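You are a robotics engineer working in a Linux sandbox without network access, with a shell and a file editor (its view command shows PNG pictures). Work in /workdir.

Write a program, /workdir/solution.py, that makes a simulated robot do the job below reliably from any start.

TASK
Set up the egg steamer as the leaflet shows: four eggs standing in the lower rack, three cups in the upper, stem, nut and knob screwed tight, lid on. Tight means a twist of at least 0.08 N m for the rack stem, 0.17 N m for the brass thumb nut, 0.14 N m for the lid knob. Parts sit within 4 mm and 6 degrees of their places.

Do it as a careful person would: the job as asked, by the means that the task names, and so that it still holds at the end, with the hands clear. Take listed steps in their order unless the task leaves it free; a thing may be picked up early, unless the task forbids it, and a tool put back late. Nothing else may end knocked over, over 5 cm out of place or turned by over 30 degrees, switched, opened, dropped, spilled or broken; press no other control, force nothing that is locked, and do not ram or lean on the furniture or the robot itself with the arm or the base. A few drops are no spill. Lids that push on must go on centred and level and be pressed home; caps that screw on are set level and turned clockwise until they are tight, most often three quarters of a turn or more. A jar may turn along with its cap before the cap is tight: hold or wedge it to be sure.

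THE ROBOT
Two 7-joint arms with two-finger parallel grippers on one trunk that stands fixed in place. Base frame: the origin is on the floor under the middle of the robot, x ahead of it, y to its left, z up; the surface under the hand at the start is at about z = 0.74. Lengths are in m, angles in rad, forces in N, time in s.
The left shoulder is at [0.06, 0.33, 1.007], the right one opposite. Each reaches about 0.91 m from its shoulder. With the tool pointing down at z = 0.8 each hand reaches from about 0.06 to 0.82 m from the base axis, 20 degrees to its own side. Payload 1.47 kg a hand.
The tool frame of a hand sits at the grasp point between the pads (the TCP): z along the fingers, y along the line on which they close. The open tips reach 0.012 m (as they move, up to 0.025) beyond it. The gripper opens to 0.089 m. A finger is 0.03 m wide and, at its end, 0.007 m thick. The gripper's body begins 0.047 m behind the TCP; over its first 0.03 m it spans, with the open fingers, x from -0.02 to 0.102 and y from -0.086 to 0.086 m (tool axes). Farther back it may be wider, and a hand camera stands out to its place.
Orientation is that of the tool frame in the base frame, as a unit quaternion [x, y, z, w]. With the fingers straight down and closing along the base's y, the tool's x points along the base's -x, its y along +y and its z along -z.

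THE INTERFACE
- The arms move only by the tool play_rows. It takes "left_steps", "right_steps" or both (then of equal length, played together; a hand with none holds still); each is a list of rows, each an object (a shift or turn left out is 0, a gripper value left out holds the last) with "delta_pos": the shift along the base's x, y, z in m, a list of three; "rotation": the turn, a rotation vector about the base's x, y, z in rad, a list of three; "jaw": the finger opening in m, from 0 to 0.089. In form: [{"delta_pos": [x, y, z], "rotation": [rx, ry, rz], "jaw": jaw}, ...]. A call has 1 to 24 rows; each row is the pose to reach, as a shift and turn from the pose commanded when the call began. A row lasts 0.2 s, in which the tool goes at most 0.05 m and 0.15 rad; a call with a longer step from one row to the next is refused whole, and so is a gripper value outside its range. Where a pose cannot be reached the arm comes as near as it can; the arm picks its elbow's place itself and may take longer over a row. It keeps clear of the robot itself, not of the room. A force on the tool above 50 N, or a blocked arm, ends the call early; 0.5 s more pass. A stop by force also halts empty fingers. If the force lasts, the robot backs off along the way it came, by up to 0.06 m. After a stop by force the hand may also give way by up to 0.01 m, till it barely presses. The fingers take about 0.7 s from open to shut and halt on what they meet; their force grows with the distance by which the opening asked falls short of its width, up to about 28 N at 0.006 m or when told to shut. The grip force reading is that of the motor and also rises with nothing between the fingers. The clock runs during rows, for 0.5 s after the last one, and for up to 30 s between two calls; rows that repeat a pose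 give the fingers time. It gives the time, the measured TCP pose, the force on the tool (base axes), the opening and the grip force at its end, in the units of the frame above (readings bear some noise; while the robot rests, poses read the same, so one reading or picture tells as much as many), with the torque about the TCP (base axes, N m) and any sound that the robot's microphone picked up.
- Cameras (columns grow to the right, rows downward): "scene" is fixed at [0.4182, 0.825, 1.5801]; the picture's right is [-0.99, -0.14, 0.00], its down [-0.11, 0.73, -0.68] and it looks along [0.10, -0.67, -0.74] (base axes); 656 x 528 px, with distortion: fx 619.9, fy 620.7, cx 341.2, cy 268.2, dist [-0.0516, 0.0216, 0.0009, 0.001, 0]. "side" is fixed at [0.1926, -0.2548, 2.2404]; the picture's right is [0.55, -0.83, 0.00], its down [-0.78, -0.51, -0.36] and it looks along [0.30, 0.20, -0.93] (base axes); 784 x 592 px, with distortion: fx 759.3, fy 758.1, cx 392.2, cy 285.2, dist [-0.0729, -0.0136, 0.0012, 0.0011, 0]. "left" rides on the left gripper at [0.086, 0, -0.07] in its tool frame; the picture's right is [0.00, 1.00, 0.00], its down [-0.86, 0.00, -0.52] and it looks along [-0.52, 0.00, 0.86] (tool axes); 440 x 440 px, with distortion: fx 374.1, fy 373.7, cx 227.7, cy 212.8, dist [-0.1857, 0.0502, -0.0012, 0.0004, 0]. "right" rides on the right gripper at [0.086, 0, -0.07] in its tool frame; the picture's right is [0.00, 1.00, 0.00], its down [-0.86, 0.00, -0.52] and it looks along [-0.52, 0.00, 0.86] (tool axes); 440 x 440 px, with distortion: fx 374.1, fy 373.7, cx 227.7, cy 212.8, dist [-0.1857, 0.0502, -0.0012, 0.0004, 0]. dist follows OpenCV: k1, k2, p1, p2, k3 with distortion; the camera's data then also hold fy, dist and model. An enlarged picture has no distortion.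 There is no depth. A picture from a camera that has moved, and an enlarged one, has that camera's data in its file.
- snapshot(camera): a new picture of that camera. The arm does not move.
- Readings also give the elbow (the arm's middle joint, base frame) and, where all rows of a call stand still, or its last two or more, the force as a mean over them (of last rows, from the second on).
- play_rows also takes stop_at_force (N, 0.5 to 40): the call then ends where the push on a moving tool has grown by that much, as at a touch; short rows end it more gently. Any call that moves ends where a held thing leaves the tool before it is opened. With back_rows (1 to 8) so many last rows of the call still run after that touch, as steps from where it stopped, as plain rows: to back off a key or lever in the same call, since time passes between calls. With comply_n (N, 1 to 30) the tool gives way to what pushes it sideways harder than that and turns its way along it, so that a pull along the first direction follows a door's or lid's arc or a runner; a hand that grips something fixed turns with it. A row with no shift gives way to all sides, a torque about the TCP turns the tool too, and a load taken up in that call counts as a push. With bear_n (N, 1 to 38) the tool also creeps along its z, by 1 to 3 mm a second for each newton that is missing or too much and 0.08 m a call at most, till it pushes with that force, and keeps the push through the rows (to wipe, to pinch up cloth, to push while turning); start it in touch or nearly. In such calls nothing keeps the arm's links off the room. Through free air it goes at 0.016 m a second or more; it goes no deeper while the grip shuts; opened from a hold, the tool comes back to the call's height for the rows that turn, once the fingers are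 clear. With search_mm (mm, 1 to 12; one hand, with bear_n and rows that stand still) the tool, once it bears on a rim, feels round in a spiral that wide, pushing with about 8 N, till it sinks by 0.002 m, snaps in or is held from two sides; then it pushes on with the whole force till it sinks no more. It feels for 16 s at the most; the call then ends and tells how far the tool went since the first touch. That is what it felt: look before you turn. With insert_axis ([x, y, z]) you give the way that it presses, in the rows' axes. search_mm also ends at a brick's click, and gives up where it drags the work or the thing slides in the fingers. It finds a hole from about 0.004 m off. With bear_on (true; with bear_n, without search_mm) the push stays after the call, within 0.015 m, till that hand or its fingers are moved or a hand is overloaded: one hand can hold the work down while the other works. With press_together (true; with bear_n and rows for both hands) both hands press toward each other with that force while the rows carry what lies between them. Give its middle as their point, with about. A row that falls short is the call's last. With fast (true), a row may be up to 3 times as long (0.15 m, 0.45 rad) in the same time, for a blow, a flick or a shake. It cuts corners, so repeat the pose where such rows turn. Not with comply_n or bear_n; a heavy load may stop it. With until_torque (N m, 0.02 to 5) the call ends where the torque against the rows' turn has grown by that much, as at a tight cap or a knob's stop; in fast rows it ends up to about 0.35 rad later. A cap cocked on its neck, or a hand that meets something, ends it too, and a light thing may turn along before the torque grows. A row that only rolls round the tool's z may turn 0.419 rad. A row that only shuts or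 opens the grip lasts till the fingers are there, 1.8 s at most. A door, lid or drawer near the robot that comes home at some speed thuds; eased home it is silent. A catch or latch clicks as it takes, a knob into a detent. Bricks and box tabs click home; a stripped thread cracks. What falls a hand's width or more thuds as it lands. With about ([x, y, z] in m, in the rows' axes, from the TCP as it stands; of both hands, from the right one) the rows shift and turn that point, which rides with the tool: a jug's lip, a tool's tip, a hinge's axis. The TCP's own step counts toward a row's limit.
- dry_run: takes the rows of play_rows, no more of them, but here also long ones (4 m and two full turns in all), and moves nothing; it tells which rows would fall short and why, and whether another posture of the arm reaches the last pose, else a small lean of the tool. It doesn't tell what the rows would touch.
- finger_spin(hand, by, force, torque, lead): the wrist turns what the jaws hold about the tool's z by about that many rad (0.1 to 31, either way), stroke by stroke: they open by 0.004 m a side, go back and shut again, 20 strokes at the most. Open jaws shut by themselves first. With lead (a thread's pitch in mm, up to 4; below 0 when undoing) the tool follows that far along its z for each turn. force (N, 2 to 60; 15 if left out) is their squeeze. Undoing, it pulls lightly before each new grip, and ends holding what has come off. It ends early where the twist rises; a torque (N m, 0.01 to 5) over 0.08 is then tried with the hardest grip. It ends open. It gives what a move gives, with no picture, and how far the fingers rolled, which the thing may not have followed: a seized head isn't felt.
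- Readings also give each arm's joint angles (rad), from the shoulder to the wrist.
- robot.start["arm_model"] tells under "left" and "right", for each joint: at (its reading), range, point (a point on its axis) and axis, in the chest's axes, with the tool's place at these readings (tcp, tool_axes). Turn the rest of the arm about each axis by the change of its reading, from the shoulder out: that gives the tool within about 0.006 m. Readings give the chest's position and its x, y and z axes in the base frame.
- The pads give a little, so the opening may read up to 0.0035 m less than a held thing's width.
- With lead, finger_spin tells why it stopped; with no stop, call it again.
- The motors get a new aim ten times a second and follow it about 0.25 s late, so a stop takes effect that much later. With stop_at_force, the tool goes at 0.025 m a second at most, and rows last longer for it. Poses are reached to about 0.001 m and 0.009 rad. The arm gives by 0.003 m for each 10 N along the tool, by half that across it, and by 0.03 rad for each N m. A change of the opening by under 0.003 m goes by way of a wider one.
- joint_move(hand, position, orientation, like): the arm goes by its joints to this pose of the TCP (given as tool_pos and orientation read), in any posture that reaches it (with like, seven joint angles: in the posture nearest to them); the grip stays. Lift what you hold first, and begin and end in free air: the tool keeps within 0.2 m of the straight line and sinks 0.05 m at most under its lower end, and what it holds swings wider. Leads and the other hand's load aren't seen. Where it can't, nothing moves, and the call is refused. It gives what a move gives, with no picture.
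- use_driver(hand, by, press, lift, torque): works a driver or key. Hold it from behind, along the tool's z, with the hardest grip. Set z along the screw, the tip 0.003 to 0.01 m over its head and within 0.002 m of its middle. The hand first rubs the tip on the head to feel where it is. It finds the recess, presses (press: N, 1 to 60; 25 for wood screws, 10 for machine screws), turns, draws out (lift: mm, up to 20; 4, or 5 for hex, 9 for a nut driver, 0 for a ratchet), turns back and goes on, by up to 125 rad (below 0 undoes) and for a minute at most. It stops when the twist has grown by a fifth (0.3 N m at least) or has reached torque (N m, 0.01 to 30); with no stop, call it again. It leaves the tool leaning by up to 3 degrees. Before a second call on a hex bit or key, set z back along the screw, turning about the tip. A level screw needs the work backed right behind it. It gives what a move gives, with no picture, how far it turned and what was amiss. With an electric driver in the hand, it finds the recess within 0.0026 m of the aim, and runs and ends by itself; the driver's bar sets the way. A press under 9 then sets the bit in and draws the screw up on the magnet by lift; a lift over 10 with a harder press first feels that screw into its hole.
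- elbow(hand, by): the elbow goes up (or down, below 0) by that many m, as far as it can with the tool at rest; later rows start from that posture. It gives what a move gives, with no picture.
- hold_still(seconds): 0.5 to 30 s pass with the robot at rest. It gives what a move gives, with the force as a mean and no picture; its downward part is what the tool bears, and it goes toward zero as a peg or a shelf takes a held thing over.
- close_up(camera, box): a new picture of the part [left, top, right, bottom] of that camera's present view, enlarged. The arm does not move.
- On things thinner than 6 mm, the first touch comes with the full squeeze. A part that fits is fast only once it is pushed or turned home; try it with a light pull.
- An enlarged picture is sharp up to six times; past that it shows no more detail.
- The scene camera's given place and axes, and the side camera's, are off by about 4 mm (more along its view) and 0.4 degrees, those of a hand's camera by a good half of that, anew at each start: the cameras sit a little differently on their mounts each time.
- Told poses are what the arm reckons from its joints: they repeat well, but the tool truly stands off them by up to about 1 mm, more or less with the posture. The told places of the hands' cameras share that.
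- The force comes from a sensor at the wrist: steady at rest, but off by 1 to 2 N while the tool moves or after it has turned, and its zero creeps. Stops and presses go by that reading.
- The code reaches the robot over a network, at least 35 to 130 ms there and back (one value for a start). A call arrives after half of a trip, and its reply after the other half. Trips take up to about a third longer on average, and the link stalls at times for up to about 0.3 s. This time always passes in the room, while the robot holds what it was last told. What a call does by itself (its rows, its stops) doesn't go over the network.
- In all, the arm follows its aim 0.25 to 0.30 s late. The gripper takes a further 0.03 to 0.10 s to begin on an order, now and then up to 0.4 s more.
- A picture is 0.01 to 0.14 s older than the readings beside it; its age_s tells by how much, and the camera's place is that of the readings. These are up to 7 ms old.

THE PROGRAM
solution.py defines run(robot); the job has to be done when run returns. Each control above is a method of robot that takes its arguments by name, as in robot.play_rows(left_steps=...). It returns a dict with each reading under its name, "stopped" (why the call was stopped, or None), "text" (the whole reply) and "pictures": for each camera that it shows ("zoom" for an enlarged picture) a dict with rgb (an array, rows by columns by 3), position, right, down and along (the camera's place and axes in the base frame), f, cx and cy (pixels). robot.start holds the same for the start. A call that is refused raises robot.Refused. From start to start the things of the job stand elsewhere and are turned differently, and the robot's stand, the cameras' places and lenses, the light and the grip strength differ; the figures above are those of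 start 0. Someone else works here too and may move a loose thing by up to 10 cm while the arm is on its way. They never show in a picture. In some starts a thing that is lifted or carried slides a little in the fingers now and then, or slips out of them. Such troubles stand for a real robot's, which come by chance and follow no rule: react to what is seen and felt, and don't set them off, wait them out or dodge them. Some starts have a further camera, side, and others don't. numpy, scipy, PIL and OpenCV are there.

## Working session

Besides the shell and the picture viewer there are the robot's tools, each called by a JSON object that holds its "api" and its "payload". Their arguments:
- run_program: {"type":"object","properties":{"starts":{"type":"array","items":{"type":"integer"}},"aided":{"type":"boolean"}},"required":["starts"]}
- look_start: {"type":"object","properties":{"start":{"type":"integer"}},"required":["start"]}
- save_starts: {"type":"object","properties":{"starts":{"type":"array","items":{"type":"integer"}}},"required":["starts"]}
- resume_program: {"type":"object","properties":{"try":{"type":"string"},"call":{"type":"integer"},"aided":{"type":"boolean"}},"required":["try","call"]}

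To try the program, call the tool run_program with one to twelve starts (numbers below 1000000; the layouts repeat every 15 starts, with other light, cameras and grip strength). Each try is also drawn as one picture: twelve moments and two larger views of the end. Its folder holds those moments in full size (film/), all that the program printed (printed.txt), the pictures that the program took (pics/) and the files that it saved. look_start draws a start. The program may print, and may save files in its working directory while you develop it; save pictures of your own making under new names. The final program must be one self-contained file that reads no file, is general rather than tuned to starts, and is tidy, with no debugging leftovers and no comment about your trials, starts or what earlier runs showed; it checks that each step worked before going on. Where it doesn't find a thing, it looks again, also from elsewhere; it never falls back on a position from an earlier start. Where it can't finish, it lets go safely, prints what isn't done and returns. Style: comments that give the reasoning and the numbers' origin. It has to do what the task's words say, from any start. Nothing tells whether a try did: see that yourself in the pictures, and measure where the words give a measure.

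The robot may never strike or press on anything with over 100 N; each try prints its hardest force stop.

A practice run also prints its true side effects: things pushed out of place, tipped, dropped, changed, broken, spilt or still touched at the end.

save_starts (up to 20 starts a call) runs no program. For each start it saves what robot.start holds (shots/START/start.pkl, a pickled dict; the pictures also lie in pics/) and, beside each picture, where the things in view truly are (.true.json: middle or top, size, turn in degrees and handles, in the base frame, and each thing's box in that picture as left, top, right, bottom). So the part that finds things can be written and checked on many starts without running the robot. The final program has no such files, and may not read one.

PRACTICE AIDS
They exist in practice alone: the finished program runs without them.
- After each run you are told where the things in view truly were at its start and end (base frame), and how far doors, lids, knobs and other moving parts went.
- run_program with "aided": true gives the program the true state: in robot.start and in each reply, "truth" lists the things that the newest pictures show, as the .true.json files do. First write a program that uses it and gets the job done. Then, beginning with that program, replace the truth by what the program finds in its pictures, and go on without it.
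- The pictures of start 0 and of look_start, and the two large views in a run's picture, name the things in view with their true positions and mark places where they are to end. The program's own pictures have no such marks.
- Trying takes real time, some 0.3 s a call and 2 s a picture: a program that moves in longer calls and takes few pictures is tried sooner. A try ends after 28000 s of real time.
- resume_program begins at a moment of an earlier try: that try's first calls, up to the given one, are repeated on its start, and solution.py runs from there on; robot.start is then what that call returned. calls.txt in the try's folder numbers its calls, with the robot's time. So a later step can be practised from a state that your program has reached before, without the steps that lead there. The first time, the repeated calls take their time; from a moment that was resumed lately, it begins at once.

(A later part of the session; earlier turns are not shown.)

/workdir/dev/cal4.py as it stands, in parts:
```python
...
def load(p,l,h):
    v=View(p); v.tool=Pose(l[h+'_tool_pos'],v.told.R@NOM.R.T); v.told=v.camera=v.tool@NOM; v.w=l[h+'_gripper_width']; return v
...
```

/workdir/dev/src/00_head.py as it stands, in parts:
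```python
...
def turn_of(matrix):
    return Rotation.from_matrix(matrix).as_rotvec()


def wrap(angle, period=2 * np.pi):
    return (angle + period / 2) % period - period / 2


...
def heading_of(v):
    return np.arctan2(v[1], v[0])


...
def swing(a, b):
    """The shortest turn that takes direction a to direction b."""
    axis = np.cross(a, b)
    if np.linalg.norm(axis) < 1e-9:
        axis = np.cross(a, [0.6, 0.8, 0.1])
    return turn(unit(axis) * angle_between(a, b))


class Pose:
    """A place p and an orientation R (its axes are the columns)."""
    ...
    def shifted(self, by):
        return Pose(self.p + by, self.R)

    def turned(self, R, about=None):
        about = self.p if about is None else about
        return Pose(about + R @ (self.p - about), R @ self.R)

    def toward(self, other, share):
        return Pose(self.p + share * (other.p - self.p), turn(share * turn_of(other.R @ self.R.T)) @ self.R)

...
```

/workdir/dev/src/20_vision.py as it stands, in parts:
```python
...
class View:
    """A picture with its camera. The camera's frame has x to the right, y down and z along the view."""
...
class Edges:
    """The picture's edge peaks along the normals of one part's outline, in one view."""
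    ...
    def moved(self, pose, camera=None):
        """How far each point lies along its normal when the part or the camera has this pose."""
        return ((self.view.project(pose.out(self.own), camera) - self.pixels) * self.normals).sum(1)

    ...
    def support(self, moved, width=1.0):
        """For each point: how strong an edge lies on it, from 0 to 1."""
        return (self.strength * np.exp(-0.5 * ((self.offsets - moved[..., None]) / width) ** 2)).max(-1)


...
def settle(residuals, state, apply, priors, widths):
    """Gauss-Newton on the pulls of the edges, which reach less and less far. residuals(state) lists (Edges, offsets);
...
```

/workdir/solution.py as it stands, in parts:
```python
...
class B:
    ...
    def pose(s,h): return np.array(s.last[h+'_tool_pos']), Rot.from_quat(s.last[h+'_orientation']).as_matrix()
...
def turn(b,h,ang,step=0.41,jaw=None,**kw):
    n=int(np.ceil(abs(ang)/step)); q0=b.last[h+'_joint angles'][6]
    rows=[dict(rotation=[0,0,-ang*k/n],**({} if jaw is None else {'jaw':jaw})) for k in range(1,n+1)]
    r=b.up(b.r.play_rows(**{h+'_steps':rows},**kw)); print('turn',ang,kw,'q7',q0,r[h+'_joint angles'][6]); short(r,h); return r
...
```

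```bash
cd /workdir && cat dev/base0.py dev/dv.py dev/cal4.py dev/cal5.py dev/mont.py; cat shots/0/pics/*scene*.true.json 2>/dev/null | head -c 3000; ls shots/0 shots/0/pics
```

```text
import numpy as np, cv2, pickle
from scipy.spatial.transform import Rotation as Rot
def tool_R(yaw, lean=0.0):
    """tool x points along heading yaw; lean tips fingers toward the heading"""
    return Rot.from_euler('z',yaw).as_matrix() @ Rot.from_euler('y',-lean).as_matrix() @ np.diag([1.,-1,-1])
class B:
    def __init__(s,robot):
        s.r=robot; s.last=robot.start; s.pics=[]
    def pose(s,h): return np.array(s.last[h+'_tool_pos']), Rot.from_quat(s.last[h+'_orientation']).as_matrix()
    def up(s,r):
        if 'left_tool_pos' in r: s.last=r
        return r
    def jm(s,h,p,R,like=None):
        kw={} if like is None else {'like':list(like)}
        r=s.up(s.r.joint_move(hand=h,position=list(map(float,p)),orientation=Rot.from_matrix(R).as_quat().tolist(),**kw))
        print('jm',h,r['t'],r['stopped'],r[h+'_tool_pos'],r[h+'_joint angles'])
        return r
    def go(s,h,p,R=None,jaw=None,step=0.04,**kw):
        p0,R0=s.pose(h); R=R0 if R is None else R
        d=np.array(p)-p0; w=Rot.from_matrix(R@R0.T).as_rotvec()
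        n=max(1,int(np.ceil(max(np.linalg.norm(d)/step,np.linalg.norm(w)/0.14))))
        rows=[dict(delta_pos=(d*k/n).tolist(),rotation=(w*k/n).tolist(),**({} if jaw is None else {'jaw':jaw})) for k in range(1,n+1)]
        r=s.up(s.r.play_rows(**{h+'_steps':rows},**kw))
        print('go',h,r['t'],r['stopped'],r[h+'_tool_pos'],r[h+'_joint angles'],r[h+'_force'])
        return r
    def shot(s,cam,name,box=None):
        r=s.r.snapshot(camera=cam) if box is None else s.r.close_up(camera=cam,box=[int(b) for b in box])
        p=r['pictures'][cam if box is None else 'zoom']
        pickle.dump((p,{k:v for k,v in s.last.items() if k!='pictures'}),open(name+'.pkl','wb'))
        cv2.imwrite(name+'.png',p['rgb'][:,:,::-1])
        return p
def project(c,P):
    P=np.atleast_2d(P)-c['position']
    z=P@c['along']; x=P@c['right']/z; y=P@c['down']/z
    if c.get('dist') is not None:
        k1,k2,p1,p2,k3=c['dist']; r2=x*x+y*y; g=1+k1*r2+k2*r2*r2+k3*r2**3
        x,y=x*g+2*p1*x*y+p2*(r2+2*x*x), y*g+p1*(r2+2*y*y)+2*p2*x*y
    return np.stack([c['f']*x+c['cx'],c.get('fy',c['f'])*y+c['cy']],1)
def handcam(robot,b,h):
    p,R=b.pose(h); c=dict(robot.start['pictures'][h])
    c['position']=p+R@[0.086,0,-0.07]; c['right']=R@[0,1,0]; c['down']=R@[-0.8554,0,-0.518]; c['along']=R@[-0.518,0,0.8554]
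    return c
def zoom_on(robot,b,h,P,rad,name):
    c=handcam(robot,b,h) if h in('left','right') else robot.start['pictures'][h]
    u=project(c,P)[0]; r=rad*c['f']/np.linalg.norm(np.array(P)-c['position'])
    H,W=c['rgb'].shape[:2]
    return b.shot(h,name,[max(0,u[0]-r),max(0,u[1]-r),min(W,u[0]+r),min(H,u[1]+r)])
SH={'left':np.array([0.06,0.33,1.007]),'right':np.array([0.06,-0.33,1.007])}
def head(h,p): return np.arctan2(p[1]-SH[h][1],p[0]-SH[h][0])
def tip(w):
    y=0.035465-(0.089-w)/2
    return 0.012+np.sqrt(0.055**2-y*y)-0.042039
def short(r,h):
    skip=('left_' if h=='right' else 'right_','chest')
    print('   |',' ; '.join(l for l in r['text'].split('\n') if not l.startswith(skip) and 'elbow' not in l and 'joints allow' not in l and 'joint angles' not in l).replace(h+'_',''))
def mv(b,h,p,R=None,jaw=None,step=0.045,show=False,**kw):
    p0,R0=b.pose(h); R=R0 if R is None else R
    d=np.array(p)-p0; w=Rot.from_matrix(R@R0.T).as_rotvec()
    n=max(1,int(np.ceil(max(np.linalg.norm(d)/step,np.linalg.norm(w)/0.14))))
    if n>24:
        mv(b,h,p0+d/2,Rot.from_rotvec(w/2).as_matrix()@R0,jaw,step,show,**kw); return mv(b,h,p,R,jaw,step,show,**kw)
    rows=[dict(delta_pos=(d*k/n).tolist(),rotation=(w*k/n).tolist(),**({} if jaw is None else {'jaw':jaw})) for k in range(1,n+1)]
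    r=b.up(b.r.play_rows(**{h+'_steps':rows},**kw))
    p1,R1=b.pose(h)
    print('mv',h,'err',((p1-p)*1e3).round(1),'rot',np.degrees(Rot.from_matrix(R1@R.T).as_rotvec()).round(2),'F',r[h+'_force'],'w',r[h+'_gripper_width'],'q',np.round(r[h+'_joint angles'],2))
    if show or r['stopped']: short(r,h)
    return r
def jaw(b,h,w):
    r=b.up(b.r.play_rows(**{h+'_steps':[{'jaw':w}]})); print('jaw',w); short(r,h); return r
def home(b,h):
    s=1 if h=='left' else -1
    b.jm(h,[0.5,s*0.33,1.0],tool_R(0),like=[0,0,0,2.0,0,1.2,0])
def turn(b,h,ang,step=0.41,jaw=None,**kw):
    n=int(np.ceil(abs(ang)/step)); q0=b.last[h+'_joint angles'][6]
    rows=[dict(rotation=[0,0,-ang*k/n],**({} if jaw is None else {'jaw':jaw})) for k in range(1,n+1)]
    r=b.up(b.r.play_rows(**{h+'_steps':rows},**kw)); print('turn',ang,kw,'q7',q0,r[h+'_joint angles'][6]); short(r,h); return r
def yaws(robot,cam,names):
    p=robot.snapshot(camera=cam); print('   TRUTH',[(t['name'],t['centre'],t['yaw'],t['tilt']) for t in p.get('truth',[]) if any(n in t['name'] for n in names)])
import sys,glob,pickle,os,json,time
sys.path.insert(0,'/workdir/dev')
from mont import mont
for _f in sorted(glob.glob('/workdir/dev/src/*.py')): exec(compile(open(_f).read(),_f,'exec'))
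np.set_printoptions(precision=2,suppress=True,linewidth=170)
def draw(view,items,scale=1,plain=False):
    im=cv2.resize(view.rgb[:,:,::-1],None,fx=scale,fy=scale,interpolation=cv2.INTER_CUBIC)
    for sh,pose in items:
        for u in view.outline(sh,pose,5.0,plain)[1]:
            u=(u+0.5)*scale-0.5
            cv2.circle(im,(int(u[0]*16),int(u[1]*16)),10,(0,255,0),-1,cv2.LINE_AA,4)
    return im
exec(open('/workdir/dev/dv.py').read())
s,c=0.5175,0.8557
NOM=Pose([0.0857,0,-0.0699],Rotation.from_matrix(np.array([[0,1,0],[-c,0,-s],[-s,0,c]]).T).as_matrix())
def tip(w):
    y=0.035465-(0.089-w)/2
    return 0.012+np.sqrt(0.055**2-y*y)-0.042039
class Pads:
    height=0
    def __init__(s,w,b=1.0,c=15.0):
        s.P=[];s.T=[]
        for y in (-w/2,w/2):
            for x in np.linspace(-10,10,14): s.P.append([x*MM,y,tip(w)-b*MM]); s.T.append([1,0,0])
            for z in np.linspace(6,28,14): s.P.append([-c*MM,y,tip(w)-z*MM]); s.T.append([0,0,1])
    def edges(s,*a): return np.array(s.P),np.array(s.T,float)
def load(p,l,h):
    v=View(p); v.tool=Pose(l[h+'_tool_pos'],v.told.R@NOM.R.T); v.told=v.camera=v.tool@NOM; v.w=l[h+'_gripper_width']; return v
def fingers(views,R0):
    mount=Pose([0,0,0],R0); 
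    best=-1
    E=[]
    for v in views: v.camera=v.told@mount; E.append(Edges(v,Pads(v.w),v.tool,30))
    # coarse search
    G=np.array(list(itertools.product(np.arange(-6,6.1,.75),np.arange(-5,5.1,.4),np.arange(-9,9.1,.75))))*MM@NOM.R
    sc=0
    for e in E[:3]:
        J=np.stack([e.moved(e.view.tool,e.view.told@Pose(1e-4*np.eye(3)[k],R0)) for k in range(3)],1)/1e-4
        tab=e.support(np.arange(-30,30.1,.5)[:,None]*np.ones(e.count),1.5)
        idx=np.clip(((G@J.T+30)*2).round().astype(int),0,120); sc=sc+tab[idx,np.arange(e.count)].mean(1)
    mount=Pose(G[sc.argmax()],R0)
    for reach,ws in ((5,[2,2,1.5]),(3,[1,1,.8])):
        for v in views: v.camera=v.told@mount
        E=[Edges(v,Pads(v.w),v.tool,reach) for v in views]
        mount,_,cov=settle(lambda m:[(e,e.moved(e.view.tool,e.view.told@m)) for e in E],mount,lambda m,d:m@Pose(d),np.array([.005]*3),ws)
    return NOM.R@mount.p*1e3,np.mean([e.support(e.moved(e.view.tool,e.view.told@mount)).mean() for e in E])
if __name__=='__main__':
  for run,pre,h,rot,ba in (('007_start0','L','left',[-.15,-.13,.1],[1.24,.88,-3.09]),('007_start0','R','right',[-.21,-.12,-.21],[1.38,.99,5.93]),('007_start15','L','left',[.02,-.08,0],[-.09,-.75,-1.18]),('007_start15','R','right',[.06,-.16,.24],[.32,-.5,-.3])):
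    views=[load(*pickle.load(open(f'/workdir/runs/{run}/{pre}{k:02d}.pkl','rb')),h) for k in range(8)]
    print(run,pre,fingers(views,turn(np.array(rot)*DEG)),'BA',ba, 'single',fingers(views[1:2],turn(np.array(rot)*DEG)))
  A=[]
  for i in range(15):
    l=pickle.load(open(f'/workdir/shots/{i}/start.pkl','rb'))
    for h in ('left','right'):
        m,sc=fingers([load(l['pictures'][h],l,h)],np.eye(3)); A.append(np.r_[m,sc])
  A=np.array(A); print(A.T); print(A.mean(0),A.std(0))
exec(open('/workdir/dev/cal4.py').read().split("if __name__")[0])
from scipy.optimize import least_squares
MT={('0','left'):([.6,.77,-2.75],[-.15,-.13,.1]),('0','right'):([-.46,.9,7.53],[-.21,-.12,-.21]),('15','left'):([-.77,-.82,-.43],[.02,-.08,0]),('15','right'):([-1.3,-.43,1.9],[.06,-.16,.24])}
def get(run,n,h):
    v=load(*pickle.load(open(f'/workdir/runs/{run}/{n}.pkl','rb')),h); t,r=MT[(run.split('start')[1],h)]
    v.camera=v.told@Pose(NOM.R.T@np.array(t)*MM,turn(np.array(r)*DEG))
    if v.dist.any(): v.blocked[265:,:100]=1; v.blocked[265:,350:]=1
    return v
def dims(name,make,par,P,views,yaw=0,fixed=()):
    keys=list(par); x=np.array([par[k] for k in keys],float); poses=[upright(P,yaw) for v in views]
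    mk=lambda x:make(**dict(zip(keys,x)))
    for it,(reach,ws) in enumerate(((14,[8,6,4,3]),(8,[4,3,2]),(6,[2,2,1.5]),(5,[2,1.5,1]),(4,[1.5,1]),(4,[1,1]),(4,[1,1]))):
        sh=mk(x); E=[Edges(v,sh,p,reach) for v,p in zip(views,poses)]
        # each view may shift across its line of sight; depth stays tied to the true place
        for i,e in enumerate(E):
            poses[i],_,_=settle(lambda s:[(e,e.moved(s))],poses[i],lambda s,d:s.shifted(e.view.camera.R@d),np.array([.003,.003,0]),ws)
        if it==0: continue
        E=[Edges(v,sh,p,reach) for v,p in zip(views,poses)]
        rows=[];rhs=[]
        for i,e in enumerate(E):
            gap,w=e.pull(np.zeros(e.count),ws[0]); J=np.zeros((e.count,len(x)+2*len(E)))
            for k in range(len(x)):
                y=x.copy(); y[k]+=0.02; px=e.view.outline(mk(y),poses[i],4.0)[1]
                j=np.linalg.norm(e.pixels[:,None]-px[None],axis=2).argmin(1); dd=((px[j]-e.pixels)*e.normals).sum(1)/0.02
                J[:,k]=np.where(abs(dd)<15,dd,0)
            for k in range(2): J[:,len(x)+2*i+k]=e.moved(poses[i].shifted(e.view.camera.R[:,k]*1e-3))
            rows.append(J*np.sqrt(w)[:,None]); rhs.append(gap*np.sqrt(w))
        J=np.vstack(rows); d=np.linalg.solve(J.T@J+np.eye(J.shape[1])*2,J.T@np.concatenate(rhs)); x+=d[:len(x)]
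        for i,e in enumerate(E): poses[i]=poses[i].shifted(e.view.camera.R[:,:2]@d[len(x)+2*i:][:2]*1e-3)
    sh=mk(x)
    print(name,{k:round(float(v),2) for k,v in zip(keys,x)},'\n    support',np.array([Edges(v,sh,p,2).support(np.zeros(Edges(v,sh,p,2).count)).mean() for v,p in zip(views,poses)]),'mean shift',np.mean([(p.p-P)*1e3 for p in poses],0))
    return [draw(v,[(sh,p)]) for v,p in zip(views,poses)]
A,B,C='007_start0','007_start15','003_start0'
def vs(h,*names): return [get(r,n,h) for n in names for r in ((C,) if n[0].islower() else (A,B))]
if __name__=='__main__':
  ims=[]
  ims+=dims('erack',lambda R,z1,rp,zp,zs,Rh,rh:Shape('',[(0,z1-3),(R,z1-3),(R,z1),(rp,z1),(rp,zp),(3,zp),(3,zs-1),(2,zs),(0,zs)],holes=(4,Rh,rh,z1,45),skip=(1,)),dict(R=83,z1=16,rp=7.75,zp=41,zs=52,Rh=51,rh=17),[0.576,0.378,0.744],vs('left','erack_low_1','erack_low_0','erack_top_1','L02','L03','L11','L00'))[:1]
  ims+=dims('crack',lambda R,z1,rb,zb,rc,ri,Rh,rh:Shape('',[(ri,0),(R,0),(R,z1),(rb,z1),(rb,zb),(rc,zb),(ri,zb-rc+ri)],holes=(3,Rh,rh,z1,0),skip=(1,0)),dict(R=83,z1=3,rb=9,zb=16,rc=4.6,ri=3.5,Rh=49,rh=24),[0.724,0.242,0.744],vs('left','crack_low_1','crack_low_0','Lc0','Lc1','Lc2','Lc3'))[:2]
  ims+=dims('cup',lambda r0,r1,ro,ri,z1,z2,rf,zf:Shape('',[(0,0),(r0,0),(r1,z1),(ro,z1),(ro,z2),(ri,z2),(rf,zf),(0,zf)]),dict(r0=18,r1=23,ro=26.5,ri=24,z1=16,z2=25,rf=17.5,zf=2.5),[0.741,0.395,0.744],vs('left','cup_low_0','Lu0','Lu1'))[:2]
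  def egg(R,H,k,m):
    t=np.linspace(0,np.pi,25); return Shape('',np.c_[R*np.sin(t)*(1+k*np.cos(t)+m*np.cos(2*t)+m),H/2*(1-np.cos(t))].round(6))
  ims+=dims('egg',egg,dict(R=21.8,H=56,k=0.08,m=0),[0.428,0.235,0.74],vs('left','Le0','Le1','Le2'))[:1]
  ims+=dims('nut',lambda R,H,rc,ri:Shape('',[(rc,0),(R,0),(R,H),(rc,H),(ri,H-rc+ri),(ri,1)],skip=(0,5)),dict(R=13,H=13,rc=4.2,ri=3.3),[0.538,-0.193,0.744],vs('right','nut_low_0','Rn0'))[:1]
  ims+=dims('knob',lambda r,R,z1,H:Shape('',[(0,0),(r,0),(r,z1),(R,z1),(R,H-3),(R-.4,H-1.5),(R-1.5,H-.4),(R-3,H),(0,H)]),dict(r=11,R=18,z1=15,H=26),[0.888,-0.384,0.74],vs('right','knob_low_0','Rk0'))[:2]
  ims+=dims('stem',lambda r,z1,H:Shape('',[(0,0),(r,0),(r,z1),(3,z1),(3,H-1),(2,H),(0,H)]),dict(r=7.5,z1=52,H=78),[0.775,-0.355,0.744],vs('right','stem_low_0','Rm0'))[:1]
  ims+=dims('lid',lambda R,z1,Ri,rb,zb0,zb,zs:Shape('',[(0,0),(84,0),(84,z1-3),(R,z1-3),(R,z1),(Ri,z1),(Ri-.1,z1-.5),(60,z1+8),(30,zb0-1.5),(rb,zb0),(rb,zb),(3,zb),(3,zs-1),(2,zs),(0,zs)],skip=(1,2,3,6)),dict(R=92.5,z1=10,Ri=85,rb=12,zb0=25.5,zb=31.5,zs=43),[0.583,-0.312,0.744],vs('right','lid_low_1','lid_low_0','R00','R02','R03','R07'))[:2]
  ims+=dims('ring',lambda R,Ri,H,z1,rs,z2:Shape('',[(rs,0),(86.5,0),(86.5,z1),(R,z1),(R,H),(Ri,H),(Ri,z2),(rs,z2)],skip=(0,1,2)),dict(R=90,Ri=87.5,H=78,z1=7,rs=83.5,z2=10),[0.718,-0.187,0.744],vs('right','ring_low_0','Rr0','Rs0','Rs1'))[:2]
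  ims+=dims('pot',lambda R,Ri,H,rf,zf:Shape('',[(0,0),(R-2,0),(R,2),(R,H),(Ri,H),(Ri,zf+3),(rf,zf),(0,zf)],skip=(2,)),dict(R=90.5,Ri=88,H=52,rf=84,zf=5),[0.65,0.03,0.74],vs('right','pot_low_0','Rp0','Rp1')+vs('left','Lp0'))[:2]
  mont(ims,'/tmp/a.png',4)
import sys,cv2,numpy as np,os
def mont(files,out,cols,size=None,label=True):
    ims=[]
    for f in files:
        im=cv2.imread(f) if isinstance(f,str) else f
        if size:
            s=size/max(im.shape[:2]); im=cv2.resize(im,None,fx=s,fy=s,interpolation=cv2.INTER_AREA if s<1 else cv2.INTER_CUBIC)
        if label and isinstance(f,str): cv2.putText(im,os.path.basename(f)[:-4],(3,14),0,0.5,(0,255,0),1,cv2.LINE_AA)
        ims.append(im)
    H=max(i.shape[0] for i in ims); W=max(i.shape[1] for i in ims)
    rows=-(-len(ims)//cols); M=np.zeros((rows*H,cols*W,3),np.uint8)
    for k,im in enumerate(ims): M[k//cols*H:k//cols*H+im.shape[0],k%cols*W:k%cols*W+im.shape[1]]=im
    cv2.imwrite(out,M)
if __name__=='__main__':
    mont(sys.argv[4:],sys.argv[1],int(sys.argv[2]),int(sys.argv[3]) or None)
{"time_s": 0.0, "things": [{"name": "steamer pot", "centre": [0.65, 0.03, 0.766], "size": [0.179, 0.247, 0.052], "yaw": -90.0, "tilt": 0, "foot_top_z": [0.74, 0.792], "box": [212, 201, 345, 288]}, {"name": "egg rack", "centre": [0.576, 0.378, 0.769], "size": [0.166, 0.166, 0.051], "yaw": -90.0, "tilt": 0, "foot_top_z": [0.744, 0.795], "box": [222, 368, 334, 470]}, {"name": "steamer ring", "centre": [0.718, -0.187, 0.783], "size": [0.179, 0.179, 0.078], "yaw": -90.0, "tilt": 0, "foot_top_z": [0.744, 0.822], "box": [223, 121, 313, 203]}, {"name": "cup rack", "centre": [0.724, 0.242, 0.752], "size": [0.166, 0.166, 0.016], "yaw": -90.0, "tilt": 0, "foot_top_z": [0.744, 0.76], "box": [160, 297, 260, 379]}, {"name": "glass steamer lid",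 "centre": [0.583, -0.312, 0.765], "size": [0.182, 0.182, 0.042], "yaw": -90.0, "tilt": 0, "foot_top_z": [0.744, 0.786], "box": [306, 121, 383, 172]}, {"name": "brown hen egg", "centre": [0.434, 0.058, 0.768], "size": [0.044, 0.044, 0.056], "yaw": 13.0, "tilt": 0, "foot_top_z": [0.74, 0.796], "box": [382, 253, 406, 280]}, {"name": "brown hen egg", "centre": [0.428, 0.235, 0.768], "size": [0.044, 0.044, 0.056], "yaw": 85.0, "tilt": 0, "foot_top_z": [0.74, 0.796], "box": [373, 332, 401, 362]}, {"name": "brown hen egg", "centre": [0.451, 0.159, 0.768], "size": [0.044, 0.044, 0.056], "yaw": 83.0, "tilt": 0, "foot_top_z": [0.74, 0.796], "box": [365, 294, 391, 324]}, {"name": "brown hen egg", "centre": [0.596, 0.186, 0.775], "size": [0.044, 0.044, 0.056], "yaw": -90.0, "tilt": 0, "foot_top_z": [0.747, 0.803], "box": [277, 294, 304, 323]}, {"name": "poaching cup", "centre": [0.741, 0.395, 0.756], "size": [0.052, 0.052, 0.025], "yaw": -119.0, "tilt": 0, "foot_top_z": [0.744, 0.769], "box": [149, 391, 187, 427]}, {"name": "poaching cup", "centre": [0.878, 0.323, 0.752], "size": [0.052, 0.052, 0.025], "yaw": 100.0, "tilt": 0, "foot_top_z": [0.74, 0.765], "box": [83, 344, 120, 375]}, {"name": "poaching cup", "centre": [0.424, -0.097, 0.752], "size": [0.052, 0.052, 0.025], "yaw": -93.0, "tilt": 0, "foot_top_z": [0.74, 0.765], "box": [392, 202, 420, 226]}, {"name": "rack stem", "centre": [0.775, -0.355, 0.782], "size": [0.015, 0.015, 0.077], "yaw": -90.0, "tilt": 0, "foot_top_z": [0.744, 0.821], "box": [258, 100, 266, 122]}, {"name": "brass thumb nut", "centre": [0.538, -0.193, 0.75], "size": [0.025, 0.026, 0.013], "yaw": 4.0, "tilt": 0, "foot_top_z": [0.744, 0.757], "box": [348, 174, 361, 186]}, {"name": "lid knob", "centre": [0.888, -0.384, 0.753], "size": [0.036, 0.036, 0.026], "yaw":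 107.0, "tilt": 0, "foot_top_z": [0.74, 0.766], "box": [211, 107, 227, 122]}, {"name": "grey lid tray", "centre": [0.65, -0.25, 0.747], "size": [0.32, 0.33, 0.015], "yaw": -90.0, "tilt": 0, "foot_top_z": [0.74, 0.755], "box": [216, 112, 389, 217]}]}shots/0:
pics
start.pkl

shots/0/pics:
000_left.json
000_left.png
000_left.true.json
000_right.json
000_right.png
000_right.true.json
000_scene.json
000_scene.png
000_scene.true.json
000_side.json
000_side.png
000_side.true.json
```

View /workdir/start0/pics/000_scene.png

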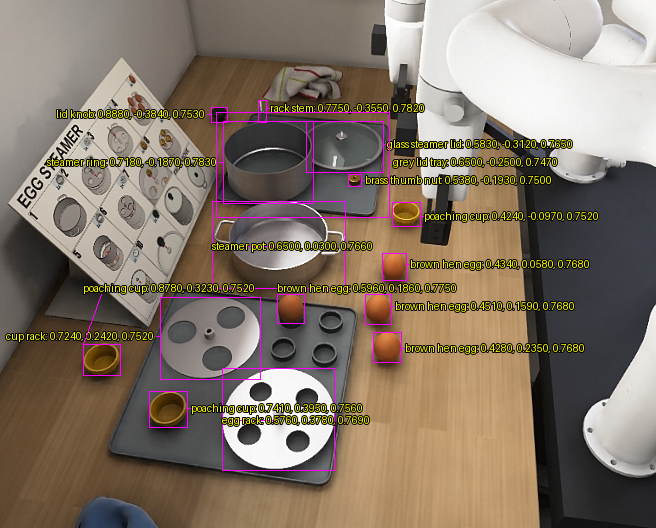

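```bash
cd /workdir && python3 - <<'E'
import json,glob,pickle
for i in range(15):
    T={}
    for f in glob.glob(f'shots/{i}/pics/*.true.json'):
        for t in json.load(open(f))['things']: T[(t['name'],tuple(t['centre']))]=t
    print(i,[(t['name'][:14],t['centre'][:2],t['size'],t['yaw']) for t in T.values() if not any(k in t['name'] for k in ('egg','cup','steamer','stem','nut','knob')) ])
    if i==0: print(sorted(set(t['name'] for t in T.values())))
s=pickle.load(open('shots/0/start.pkl','rb')); print(s.keys()); print(json.dumps(s['arm_model']['left'])[:1200])
E
python3 dev/mont.py /tmp/a.png 4 0 runs/007_start0/{Ls0,Ls1,Rs0,Rs1}.png runs/007_start15/{Ls0,Ls1,Rs0,Rs1}.png; ls runs/004_start0
```

```text
0 [('grey lid tray', [0.65, -0.25], [0.32, 0.33, 0.015], -90.0)]
['brass thumb nut', 'brown hen egg', 'cup rack', 'egg rack', 'glass steamer lid', 'grey lid tray', 'lid knob', 'poaching cup', 'rack stem', 'steamer pot', 'steamer ring']
1 []
2 [('grey lid tray', [0.65, -0.3], [0.32, 0.33, 0.015], -90.0)]
3 [('grey lid tray', [0.65, -0.3], [0.32, 0.33, 0.015], -90.0)]
4 [('grey lid tray', [0.65, -0.3], [0.32, 0.33, 0.015], -90.0)]
5 []
a1.pkl
a1.png
a2.pkl
a2.png
a3.pkl
a3.png
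a4.pkl
a4.png
a5.pkl
a5.png
b1.pkl
b1.png
b2.pkl
b2.png
b3.pkl
b3.png
b4.pkl
b4.png
b5.pkl
b5.png
b6.pkl
b6.png
b7.pkl
b7.png
b8.pkl
b8.png
calls.txt
film
film.png
fing0_0.pkl
fing0_0.png
fing0_1.pkl
fing0_1.png
fing30_0.pkl
fing30_0.png
fing30_1.pkl
fing30_1.png
fing60_0.pkl
fing60_0.png
fing60_1.pkl
fing60_1.png
fing89_0.pkl
fing89_0.png
fing89_1.pkl
fing89_1.png
pics
printed.txt
solution.pyTraceback (most recent call last):
  File "<stdin>", line 6, in <module>
KeyError: 'size'
```

View /tmp/a.png

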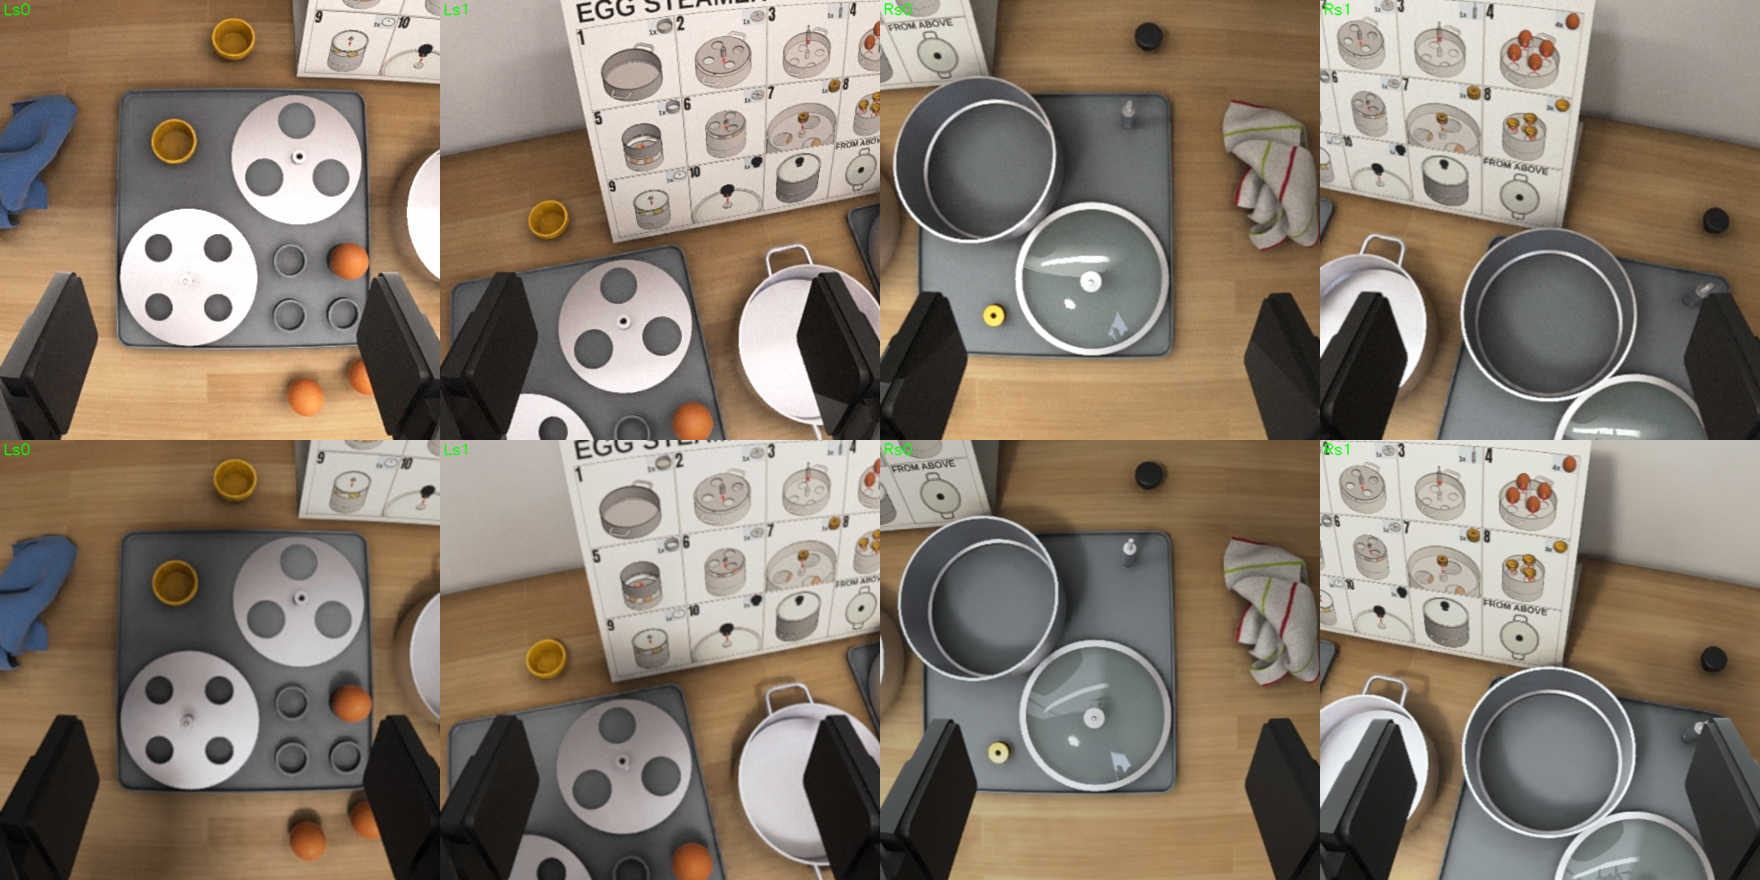

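```bash
cd /workdir && python3 - <<'E'
import json,glob,pickle
for i in range(15):
    T={}
    for f in glob.glob(f'shots/{i}/pics/*.true.json'):
        for t in json.load(open(f))['things']: T[(t['name'],str(t.get('centre')))]=t
    print(i,[(t['name'][:14],t.get('centre',t),t.get('size'),t.get('yaw')) for t in T.values() if not any(k in t['name'] for k in ('egg','cup','steamer','stem','nut','knob','tray')) ])
s=pickle.load(open('shots/0/start.pkl','rb')); print(s.keys()); print(json.dumps(s['arm_model']['left'])[:1200])
E
python3 dev/mont.py /tmp/a.png 4 0 runs/004_start0/fing{89_0,60_0,30_0,0_0,89_1,60_1,30_1,0_1}.png
```

```text
0 []
1 []
2 []
3 []
4 []
5 []
6 [('blue napkin', [0.715, 0.505, 0.762], None, None)]
7 []
8 []
9 []
10 []
11 []
12 []
13 []
14 []
dict_keys(['stopped', 'text', 't', 'left_tool_pos', 'left_orientation', 'left_force', 'left_ft_torque', 'left_gripper_width', 'left_gripper_force', 'left_joint angles', 'left_elbow', 'right_tool_pos', 'right_orientation', 'right_force', 'right_ft_torque', 'right_gripper_width', 'right_gripper_force', 'right_joint angles', 'right_elbow', 'chest position', 'chest axes', 'pictures', 'arm_model'])
{"at": [1.31388, -0.74526, -0.71698, 2.12023, -0.46216, 1.62385, -2.42548], "range": [[-3.05433, 3.05433], [-2.02458, 2.05949], [-3.05433, 3.05433], [-0.05236, 3.15905], [-3.05433, 3.05433], [-1.65806, 3.10669], [-3.05433, 3.05433]], "point": [[0.06, 0.33, 0.0], [0.06, 0.33, 0.0], [0.0095, 0.5222, 0.2153], [0.0503, 0.5028, 0.2422], [0.3279, 0.3062, 0.3293], [0.3279, 0.3062, 0.3293], [0.385, 0.2562, 0.2322]], "axis": [[0.0, 0.0, -1.0], [0.9672, 0.2541, 0.0], [0.1723, -0.6559, -0.7349], [0.6063, 0.6586, -0.4456], [-0.752, 0.6571, -0.0521], [0.658, 0.753, -0.0003], [0.0009, -0.0004, 1.0]], "slides": [false, false, false, false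, false, false, false], "tcp": [0.3849, 0.2563, 0.0824], "tool_axes": [[-1.0, 0.002, 0.001], [0.002, 1.0, 0.0004], [-0.0009, 0.0004, -1.0]]}
```

View /tmp/a.png

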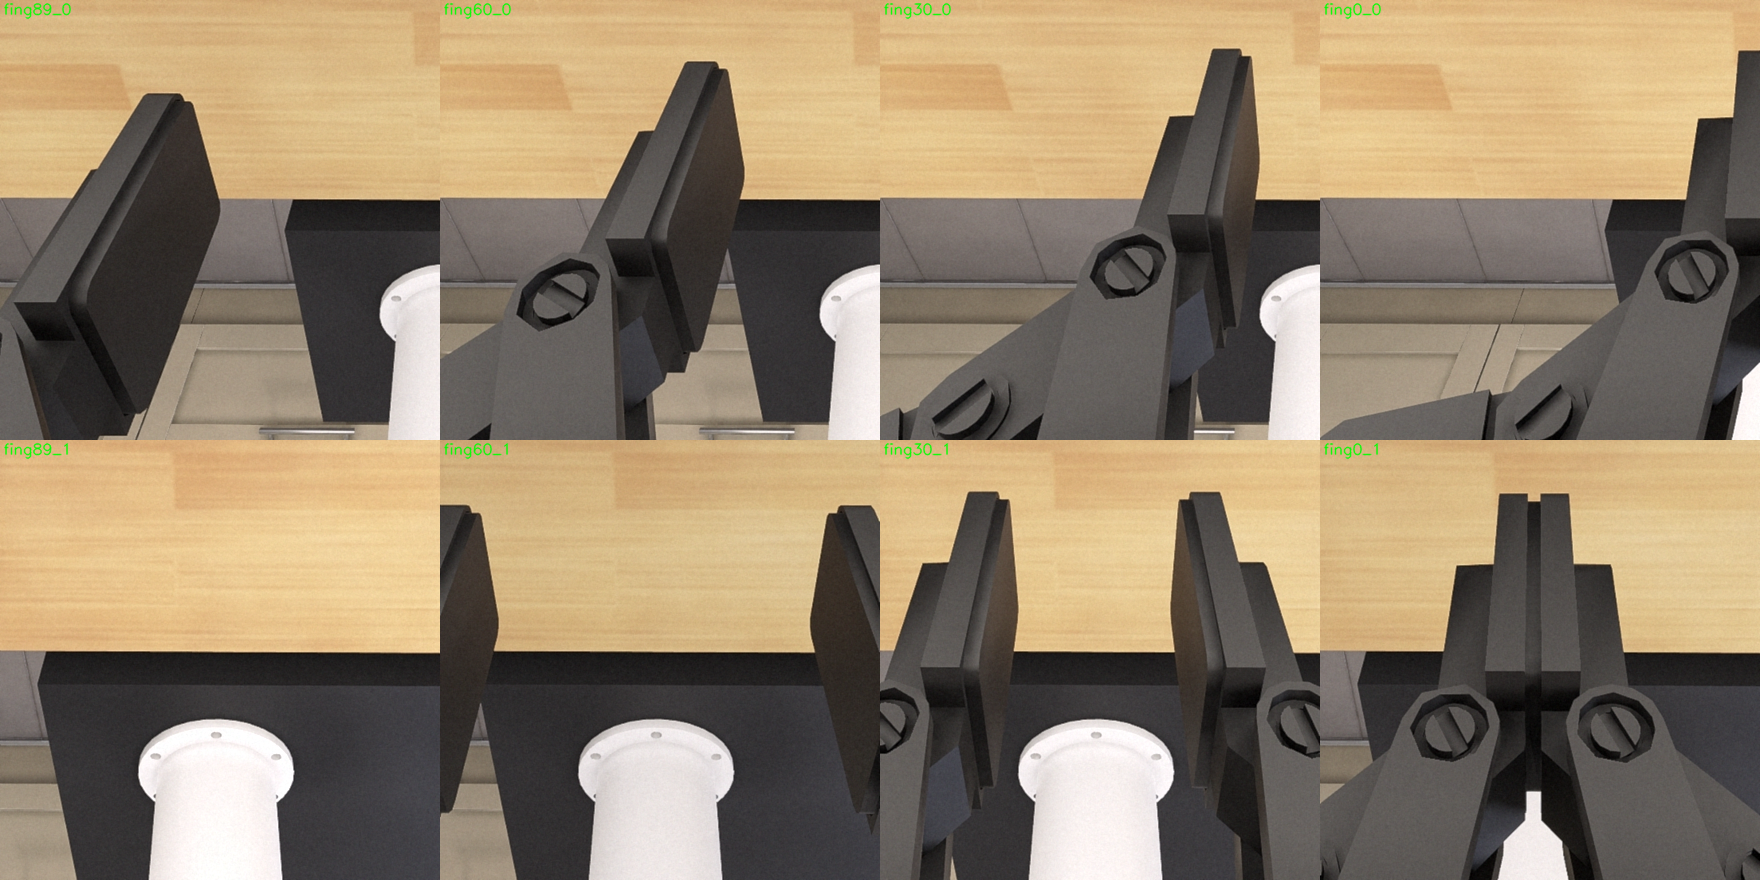

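```bash
cd /workdir && cat > dev/src/30_arm.py <<'E'
# ---------------------------------------------------------------------------------------------------------------
# The arms.
# ---------------------------------------------------------------------------------------------------------------

TABLE = 0.74
OPEN = 0.089
ROW_SHIFT, ROW_TURN = 0.047, 0.14  # a little under what a row may do
# Where a hand's camera sits on the tool, as the robot's description gives it.
CAMERA = Pose([0.0857, 0, -0.0699],
              Rotation.from_matrix([[0, -0.8557, -0.5175], [1, 0, 0], [0, -0.5175, 0.8557]]).as_matrix())
STRAIGHT_DOWN = np.arcsin(0.5175)  # with this lean of the tool its camera looks straight down


def tool_axes(heading, lean=0.0):
    """The tool pointing down with its camera toward `heading`, then leaning its fingers that way."""
    return turn(UP * heading) @ turn([0, -lean, 0]) @ np.diag([1.0, -1.0, -1.0])


def tool_heading(pose):
    return heading_of((swing(pose.axis, -UP) @ pose.R)[:, 0])


def tip_reach(width):
    """How far the fingertips stand beyond the TCP. They swing on links 55 mm long, which lie 35.5 mm out and 42 mm
    forward when the hand is open and the tips 12 mm beyond it."""
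    return 0.012 + np.sqrt(0.055 ** 2 - (0.0355 - (OPEN - width) / 2) ** 2) - 0.042


class Pads:
    """The edges of the two pads that the hand's camera sees sharply: their tips and their far sides."""
    height = 0.0

    def __init__(self, width):
        tip, sides = tip_reach(width), (-width / 2, width / 2)
        self.points = np.array([[x * MM, y, tip - 1 * MM] for y in sides for x in np.linspace(-10, 10, 14)]
                               + [[-15 * MM, y, tip - z * MM] for y in sides for z in np.linspace(6, 28, 14)])

    def edges(self, *_):
        return self.points, np.repeat(np.eye(3)[[0, 2]], 28, 0)


class Arm:
    def __init__(self, robot, side):
        self.robot, self.side, self.sign = robot, side, 1 if side == "left" else -1
        start = robot.start
        chest = Pose(start["chest position"], np.transpose(start["chest axes"]))
        self.shoulder = chest.out(start["arm_model"][side]["point"][1])
        self.mount = Pose(np.zeros(3))
        self.read(start)

    def read(self, reply):
        def reading(name):
            return np.array(reply[f"{self.side}_{name}"], float)

        self.pose = Pose(reading("tool_pos"), Rotation.from_quat(reading("orientation")).as_matrix())
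        self.force, self.torque, self.joints = reading("force"), reading("ft_torque"), reading("joint angles")
        self.width, self.squeeze = float(reading("gripper_width")), float(reading("gripper_force"))
        return reply

    def stretch(self, pose):
        """Shoulder to wrist for this pose. By the arm model the wrist lies 247 mm behind the TCP and 76 mm beside the
        tool's axis, and the straight arm spans 649 mm."""
        way = pose.out([0, 0, -0.247]) - self.shoulder
        along = way @ pose.axis
        return np.hypot(along, np.linalg.norm(way - along * pose.axis) - 0.076)

    def bearing(self, point):
        return heading_of(point - self.shoulder)

    def roll(self, pose):
        """About the last joint's angle: zero with the camera turned away from the shoulder. It can't pass 175 degrees."""
        return wrap(tool_heading(pose) - self.bearing(pose.out([0, 0, -0.2])))

    def sweep(self, a, b):
        """The move from a to b as a function of its share. The hand turns the way round that its last joint can, and
        keeps its lean relative to itself, so a thing that is upright at both ends is upright between them."""
        change = tool_heading(b) - tool_heading(a)
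        rough = self.roll(b) - self.roll(a) + self.bearing(b.p) - self.bearing(a.p)
        change = rough + wrap(change - rough)
        unturned = b.turned(turn(-UP * change))
        return lambda share: a.toward(unturned, share).turned(turn(UP * change * share))

    def paced(self, a, b, shift=ROW_SHIFT):
        """The rows' poses from a to b. The first and last steps are halved, which eases the start and the stop."""
        sweep, count = self.sweep(a, b), 1
        while True:
            shares = np.r_[0, (np.arange(count - 1) + 0.5) / max(count - 1, 1), 1]
            poses = [sweep(share) for share in shares]
            size = max(max(np.linalg.norm(q.p - p.p) / shift, np.linalg.norm(turn_of(q.R @ p.R.T)) / ROW_TURN)
                       for p, q in zip(poses, poses[1:]))
            if size <= 1:
                return poses[1:]
            count = max(count + 1, int((count - 1) * size))

    def rows(self, poses, jaw=None):
        return [{"delta_pos": (pose.p - self.pose.p).tolist(), "rotation": turn_of(pose.R @ self.pose.R.T).tolist(),
                 **({} if jaw is None else {"jaw": float(np.clip(jaw, 0, OPEN))})} for pose in poses]

    def play(self, rows, **options):
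        return self.read(self.robot.play_rows(**{self.side + "_steps": rows}, **options))

    def move(self, *stops, jaw=None, shift=ROW_SHIFT, **options):
        """Goes through the poses. Gives why it was stopped, or None."""
        poses = [pose for a, b in zip((self.pose,) + stops, stops) for pose in self.paced(a, b, shift)]
        while True:
            stopped = self.play(self.rows(poses[:24], jaw), **options)["stopped"]
            if stopped or len(poses) <= 24:
                return stopped
            poses = self.paced(self.pose, poses[24], shift) + poses[25:]

    def grip(self, width):
        self.play([{"jaw": float(np.clip(width, 0, OPEN))}])

    def unfold(self, pose):
        """Goes by the joints into the plain posture, elbow up and wrist straight, which has room to all sides."""
        like = [-self.bearing(pose.p), 0, 0, 2.0, 0, 1.2, 0]
        self.read(self.robot.joint_move(hand=self.side, position=pose.p.tolist(), like=like,
                                        orientation=Rotation.from_matrix(pose.R).as_quat().tolist()))

    def view_of(self, picture):
        """The picture's own place for the camera wanders by a millimetre with the posture, the tool's reading does not;
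        its axes are the finer ones. So the camera is hung on the tool's place and the picture's axes."""
        view = View(picture)
        view.tool = Pose(self.pose.p, view.told.R @ CAMERA.R.T)
        view.told = view.tool @ CAMERA
        view.camera = view.told @ self.mount
        return view

    def calibrate(self, picture):
        """The camera sits some millimetres off its nominal place. The pads are at a known place in the tool, so their
        edges in one picture with the hand open tell by how much."""
        view, pads = self.view_of(picture), Pads(self.width)
        edges = Edges(view, pads, view.tool, 30)
        trials = np.array(list(itertools.product(np.arange(-8, 8.1, 0.75), np.arange(-6, 6.1, 0.4),
                                                 np.arange(-11, 11.1, 0.75)))) * MM @ CAMERA.R
        slopes = np.stack([edges.moved(view.tool, view.told @ Pose(1e-4 * way)) for way in np.eye(3)], 1) / 1e-4
        table = edges.support(np.arange(-30, 30.1, 0.5)[:, None] * np.ones(edges.count), 1.5)
        index = np.clip(((trials @ slopes.T + 30) * 2).round().astype(int), 0, 120)
        self.mount = Pose(trials[table[index, np.arange(edges.count)].mean(1).argmax()])
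        for reach, widths in ((5, (2, 2, 1.5)), (3, (1, 1, 0.8))):
            view.camera = view.told @ self.mount
            edges = Edges(view, pads, view.tool, reach)
            self.mount = settle(lambda mount: [(edges, edges.moved(view.tool, view.told @ mount))], self.mount,
                                lambda mount, step: mount.shifted(step), np.full(3, 5 * MM), widths)[0]
E
cat > dev/build.sh <<'E'
#!/bin/bash
# usage: dev/build.sh [extra dev files...]   (no extras = final program)
cd /workdir
python3 - "$@" <<'P'
import sys,glob
parts=[open(f).read().strip('\n') for f in sorted(glob.glob('dev/src/*.py'))+sys.argv[1:]]
open('solution.py','w').write('\n\n\n'.join(parts)+'\n')
compile(open('solution.py').read(),'solution.py','exec')
P
wc -l solution.py
E
chmod +x dev/build.sh
cat > dev/t_survey.py <<'E'
import pickle
def run(robot):
    L,R=Arm(robot,'left'),Arm(robot,'right')
    out={'start':robot.start,'views':[]}
    def snap(a,tag):
        r=robot.snapshot(camera=a.side)
        out['views'].append((tag,a.side,r['pictures'][a.side],dict(p=a.pose.p,R=a.pose.R,w=a.width,q=a.joints),r.get('truth')))
    for a in (L,R): a.unfold(Pose([0.52,a.sign*0.44,1.05],tool_axes(0,20*DEG)))
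    for a in (L,R):
        for x,y,z,lean in ((0.52,0.44,1.05,20),(0.64,0.44,1.04,45),(0.64,0.14,1.04,45),(0.52,0.12,1.05,20)):
            g=Pose([x,a.sign*y,z],tool_axes(0,lean*DEG))
            if np.linalg.norm(g.p-a.pose.p)>0.01: a.move(g)
            snap(a,'survey')
        a.move(Pose([0.50,a.sign*0.38,1.02],tool_axes(-a.sign*68*DEG,65*DEG))); snap(a,'watch')
        print(a.side,a.joints,a.roll(a.pose))
    if abs(robot.start['left_tool_pos'][0]-0.3849)<1e-3 and 'side' in robot.start['pictures'] and GRIPPER:
        L.move(Pose([0.5,0.27,1.1],tool_axes(-90*DEG,100*DEG)))
        for h,w in ((0,.089),(90,.089),(90,.03),(-90,.03)):
            R.move(Pose([0.5,-0.05,0.98],tool_axes(h*DEG)),jaw=w); snap(L,('grip',R.pose.p,R.pose.R,R.width))
    pickle.dump(out,open('survey.pkl','wb'))
GRIPPER=True
E
dev/build.sh dev/t_survey.py
```

```text
532 solution.py
```

{"api": "run_program", "payload": {"starts": [0], "aided": true}}

```text
start 0: the program ran to its end; ended at 41 s after 29 calls; force stops 0; side effects: none; picture: runs/008_start0/film.png
truly, at the start (base frame, m): steamer pot middle [0.65, 0.03, 0.766], turned -90.0 degrees; egg rack middle [0.576, 0.378, 0.769], turned -90.0 degrees; steamer ring middle [0.718, -0.187, 0.783], turned -90.0 degrees; cup rack middle [0.724, 0.242, 0.752], turned -90.0 degrees; glass steamer lid middle [0.583, -0.312, 0.765], turned -90.0 degrees; brown hen egg middle [0.434, 0.058, 0.768], turned 13.0 degrees; brown hen egg middle [0.428, 0.235, 0.768], turned 85.0 degrees; brown hen egg middle [0.451, 0.159, 0.768], turned 83.0 degrees; brown hen egg middle [0.596, 0.186, 0.775], turned -90.0 degrees; poaching cup middle [0.741, 0.395, 0.756], turned -119.0 degrees; poaching cup middle [0.878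, 0.323, 0.752], turned 100.0 degrees; poaching cup middle [0.424, -0.097, 0.752], turned -93.0 degrees; rack stem middle [0.775, -0.355, 0.782], turned -90.0 degrees; brass thumb nut middle [0.538, -0.193, 0.75], turned 4.0 degrees; lid knob middle [0.888, -0.384, 0.753], turned 107.0 degrees; grey lid tray middle [0.65, -0.25, 0.747], turned -90.0 degrees
truly, at the end (base frame, m): steamer pot middle [0.65, 0.03, 0.766], turned -90.0 degrees; egg rack middle [0.576, 0.378, 0.769], turned -90.0 degrees; steamer ring middle [0.718, -0.187, 0.783], turned -90.0 degrees; cup rack middle [0.724, 0.242, 0.752], turned -90.0 degrees; glass steamer lid middle [0.583, -0.312, 0.765], turned -90.0 degrees; brown hen egg middle [0.434, 0.058, 0.768], turned 13.0 degrees; brown hen egg middle [0.428, 0.235, 0.768], turned 85.0 degrees; brown hen egg middle [0.451, 0.159, 0.768], turned 83.0 degrees; brown hen egg middle [0.596, 0.186, 0.775], turned -90.0 degrees; poaching cup middle [0.741, 0.395, 0.756], turned -119.0 degrees; poaching cup middle [0.878, 0.323, 0.752], turned 100.0 degrees; poaching cup middle [0.424, -0.097, 0.752], turned -93.0 degrees; rack stem middle [0.775, -0.355, 0.782], turned -90.0 degrees; brass thumb nut middle [0.538, -0.193, 0.75], turned 4.0 degrees; lid knob middle [0.888, -0.384, 0.753], turned 107.0 degrees; grey lid tray middle [0.65, -0.25, 0.747], turned -90.0 degrees
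left [ 1.028 -0.586 -1.443  2.251  0.637  1.072 -1.909] -1.7094247238044402
right [ 1.08  -0.853 -1.419  2.274  0.351  0.953 -1.689] 1.7106224688894347
```

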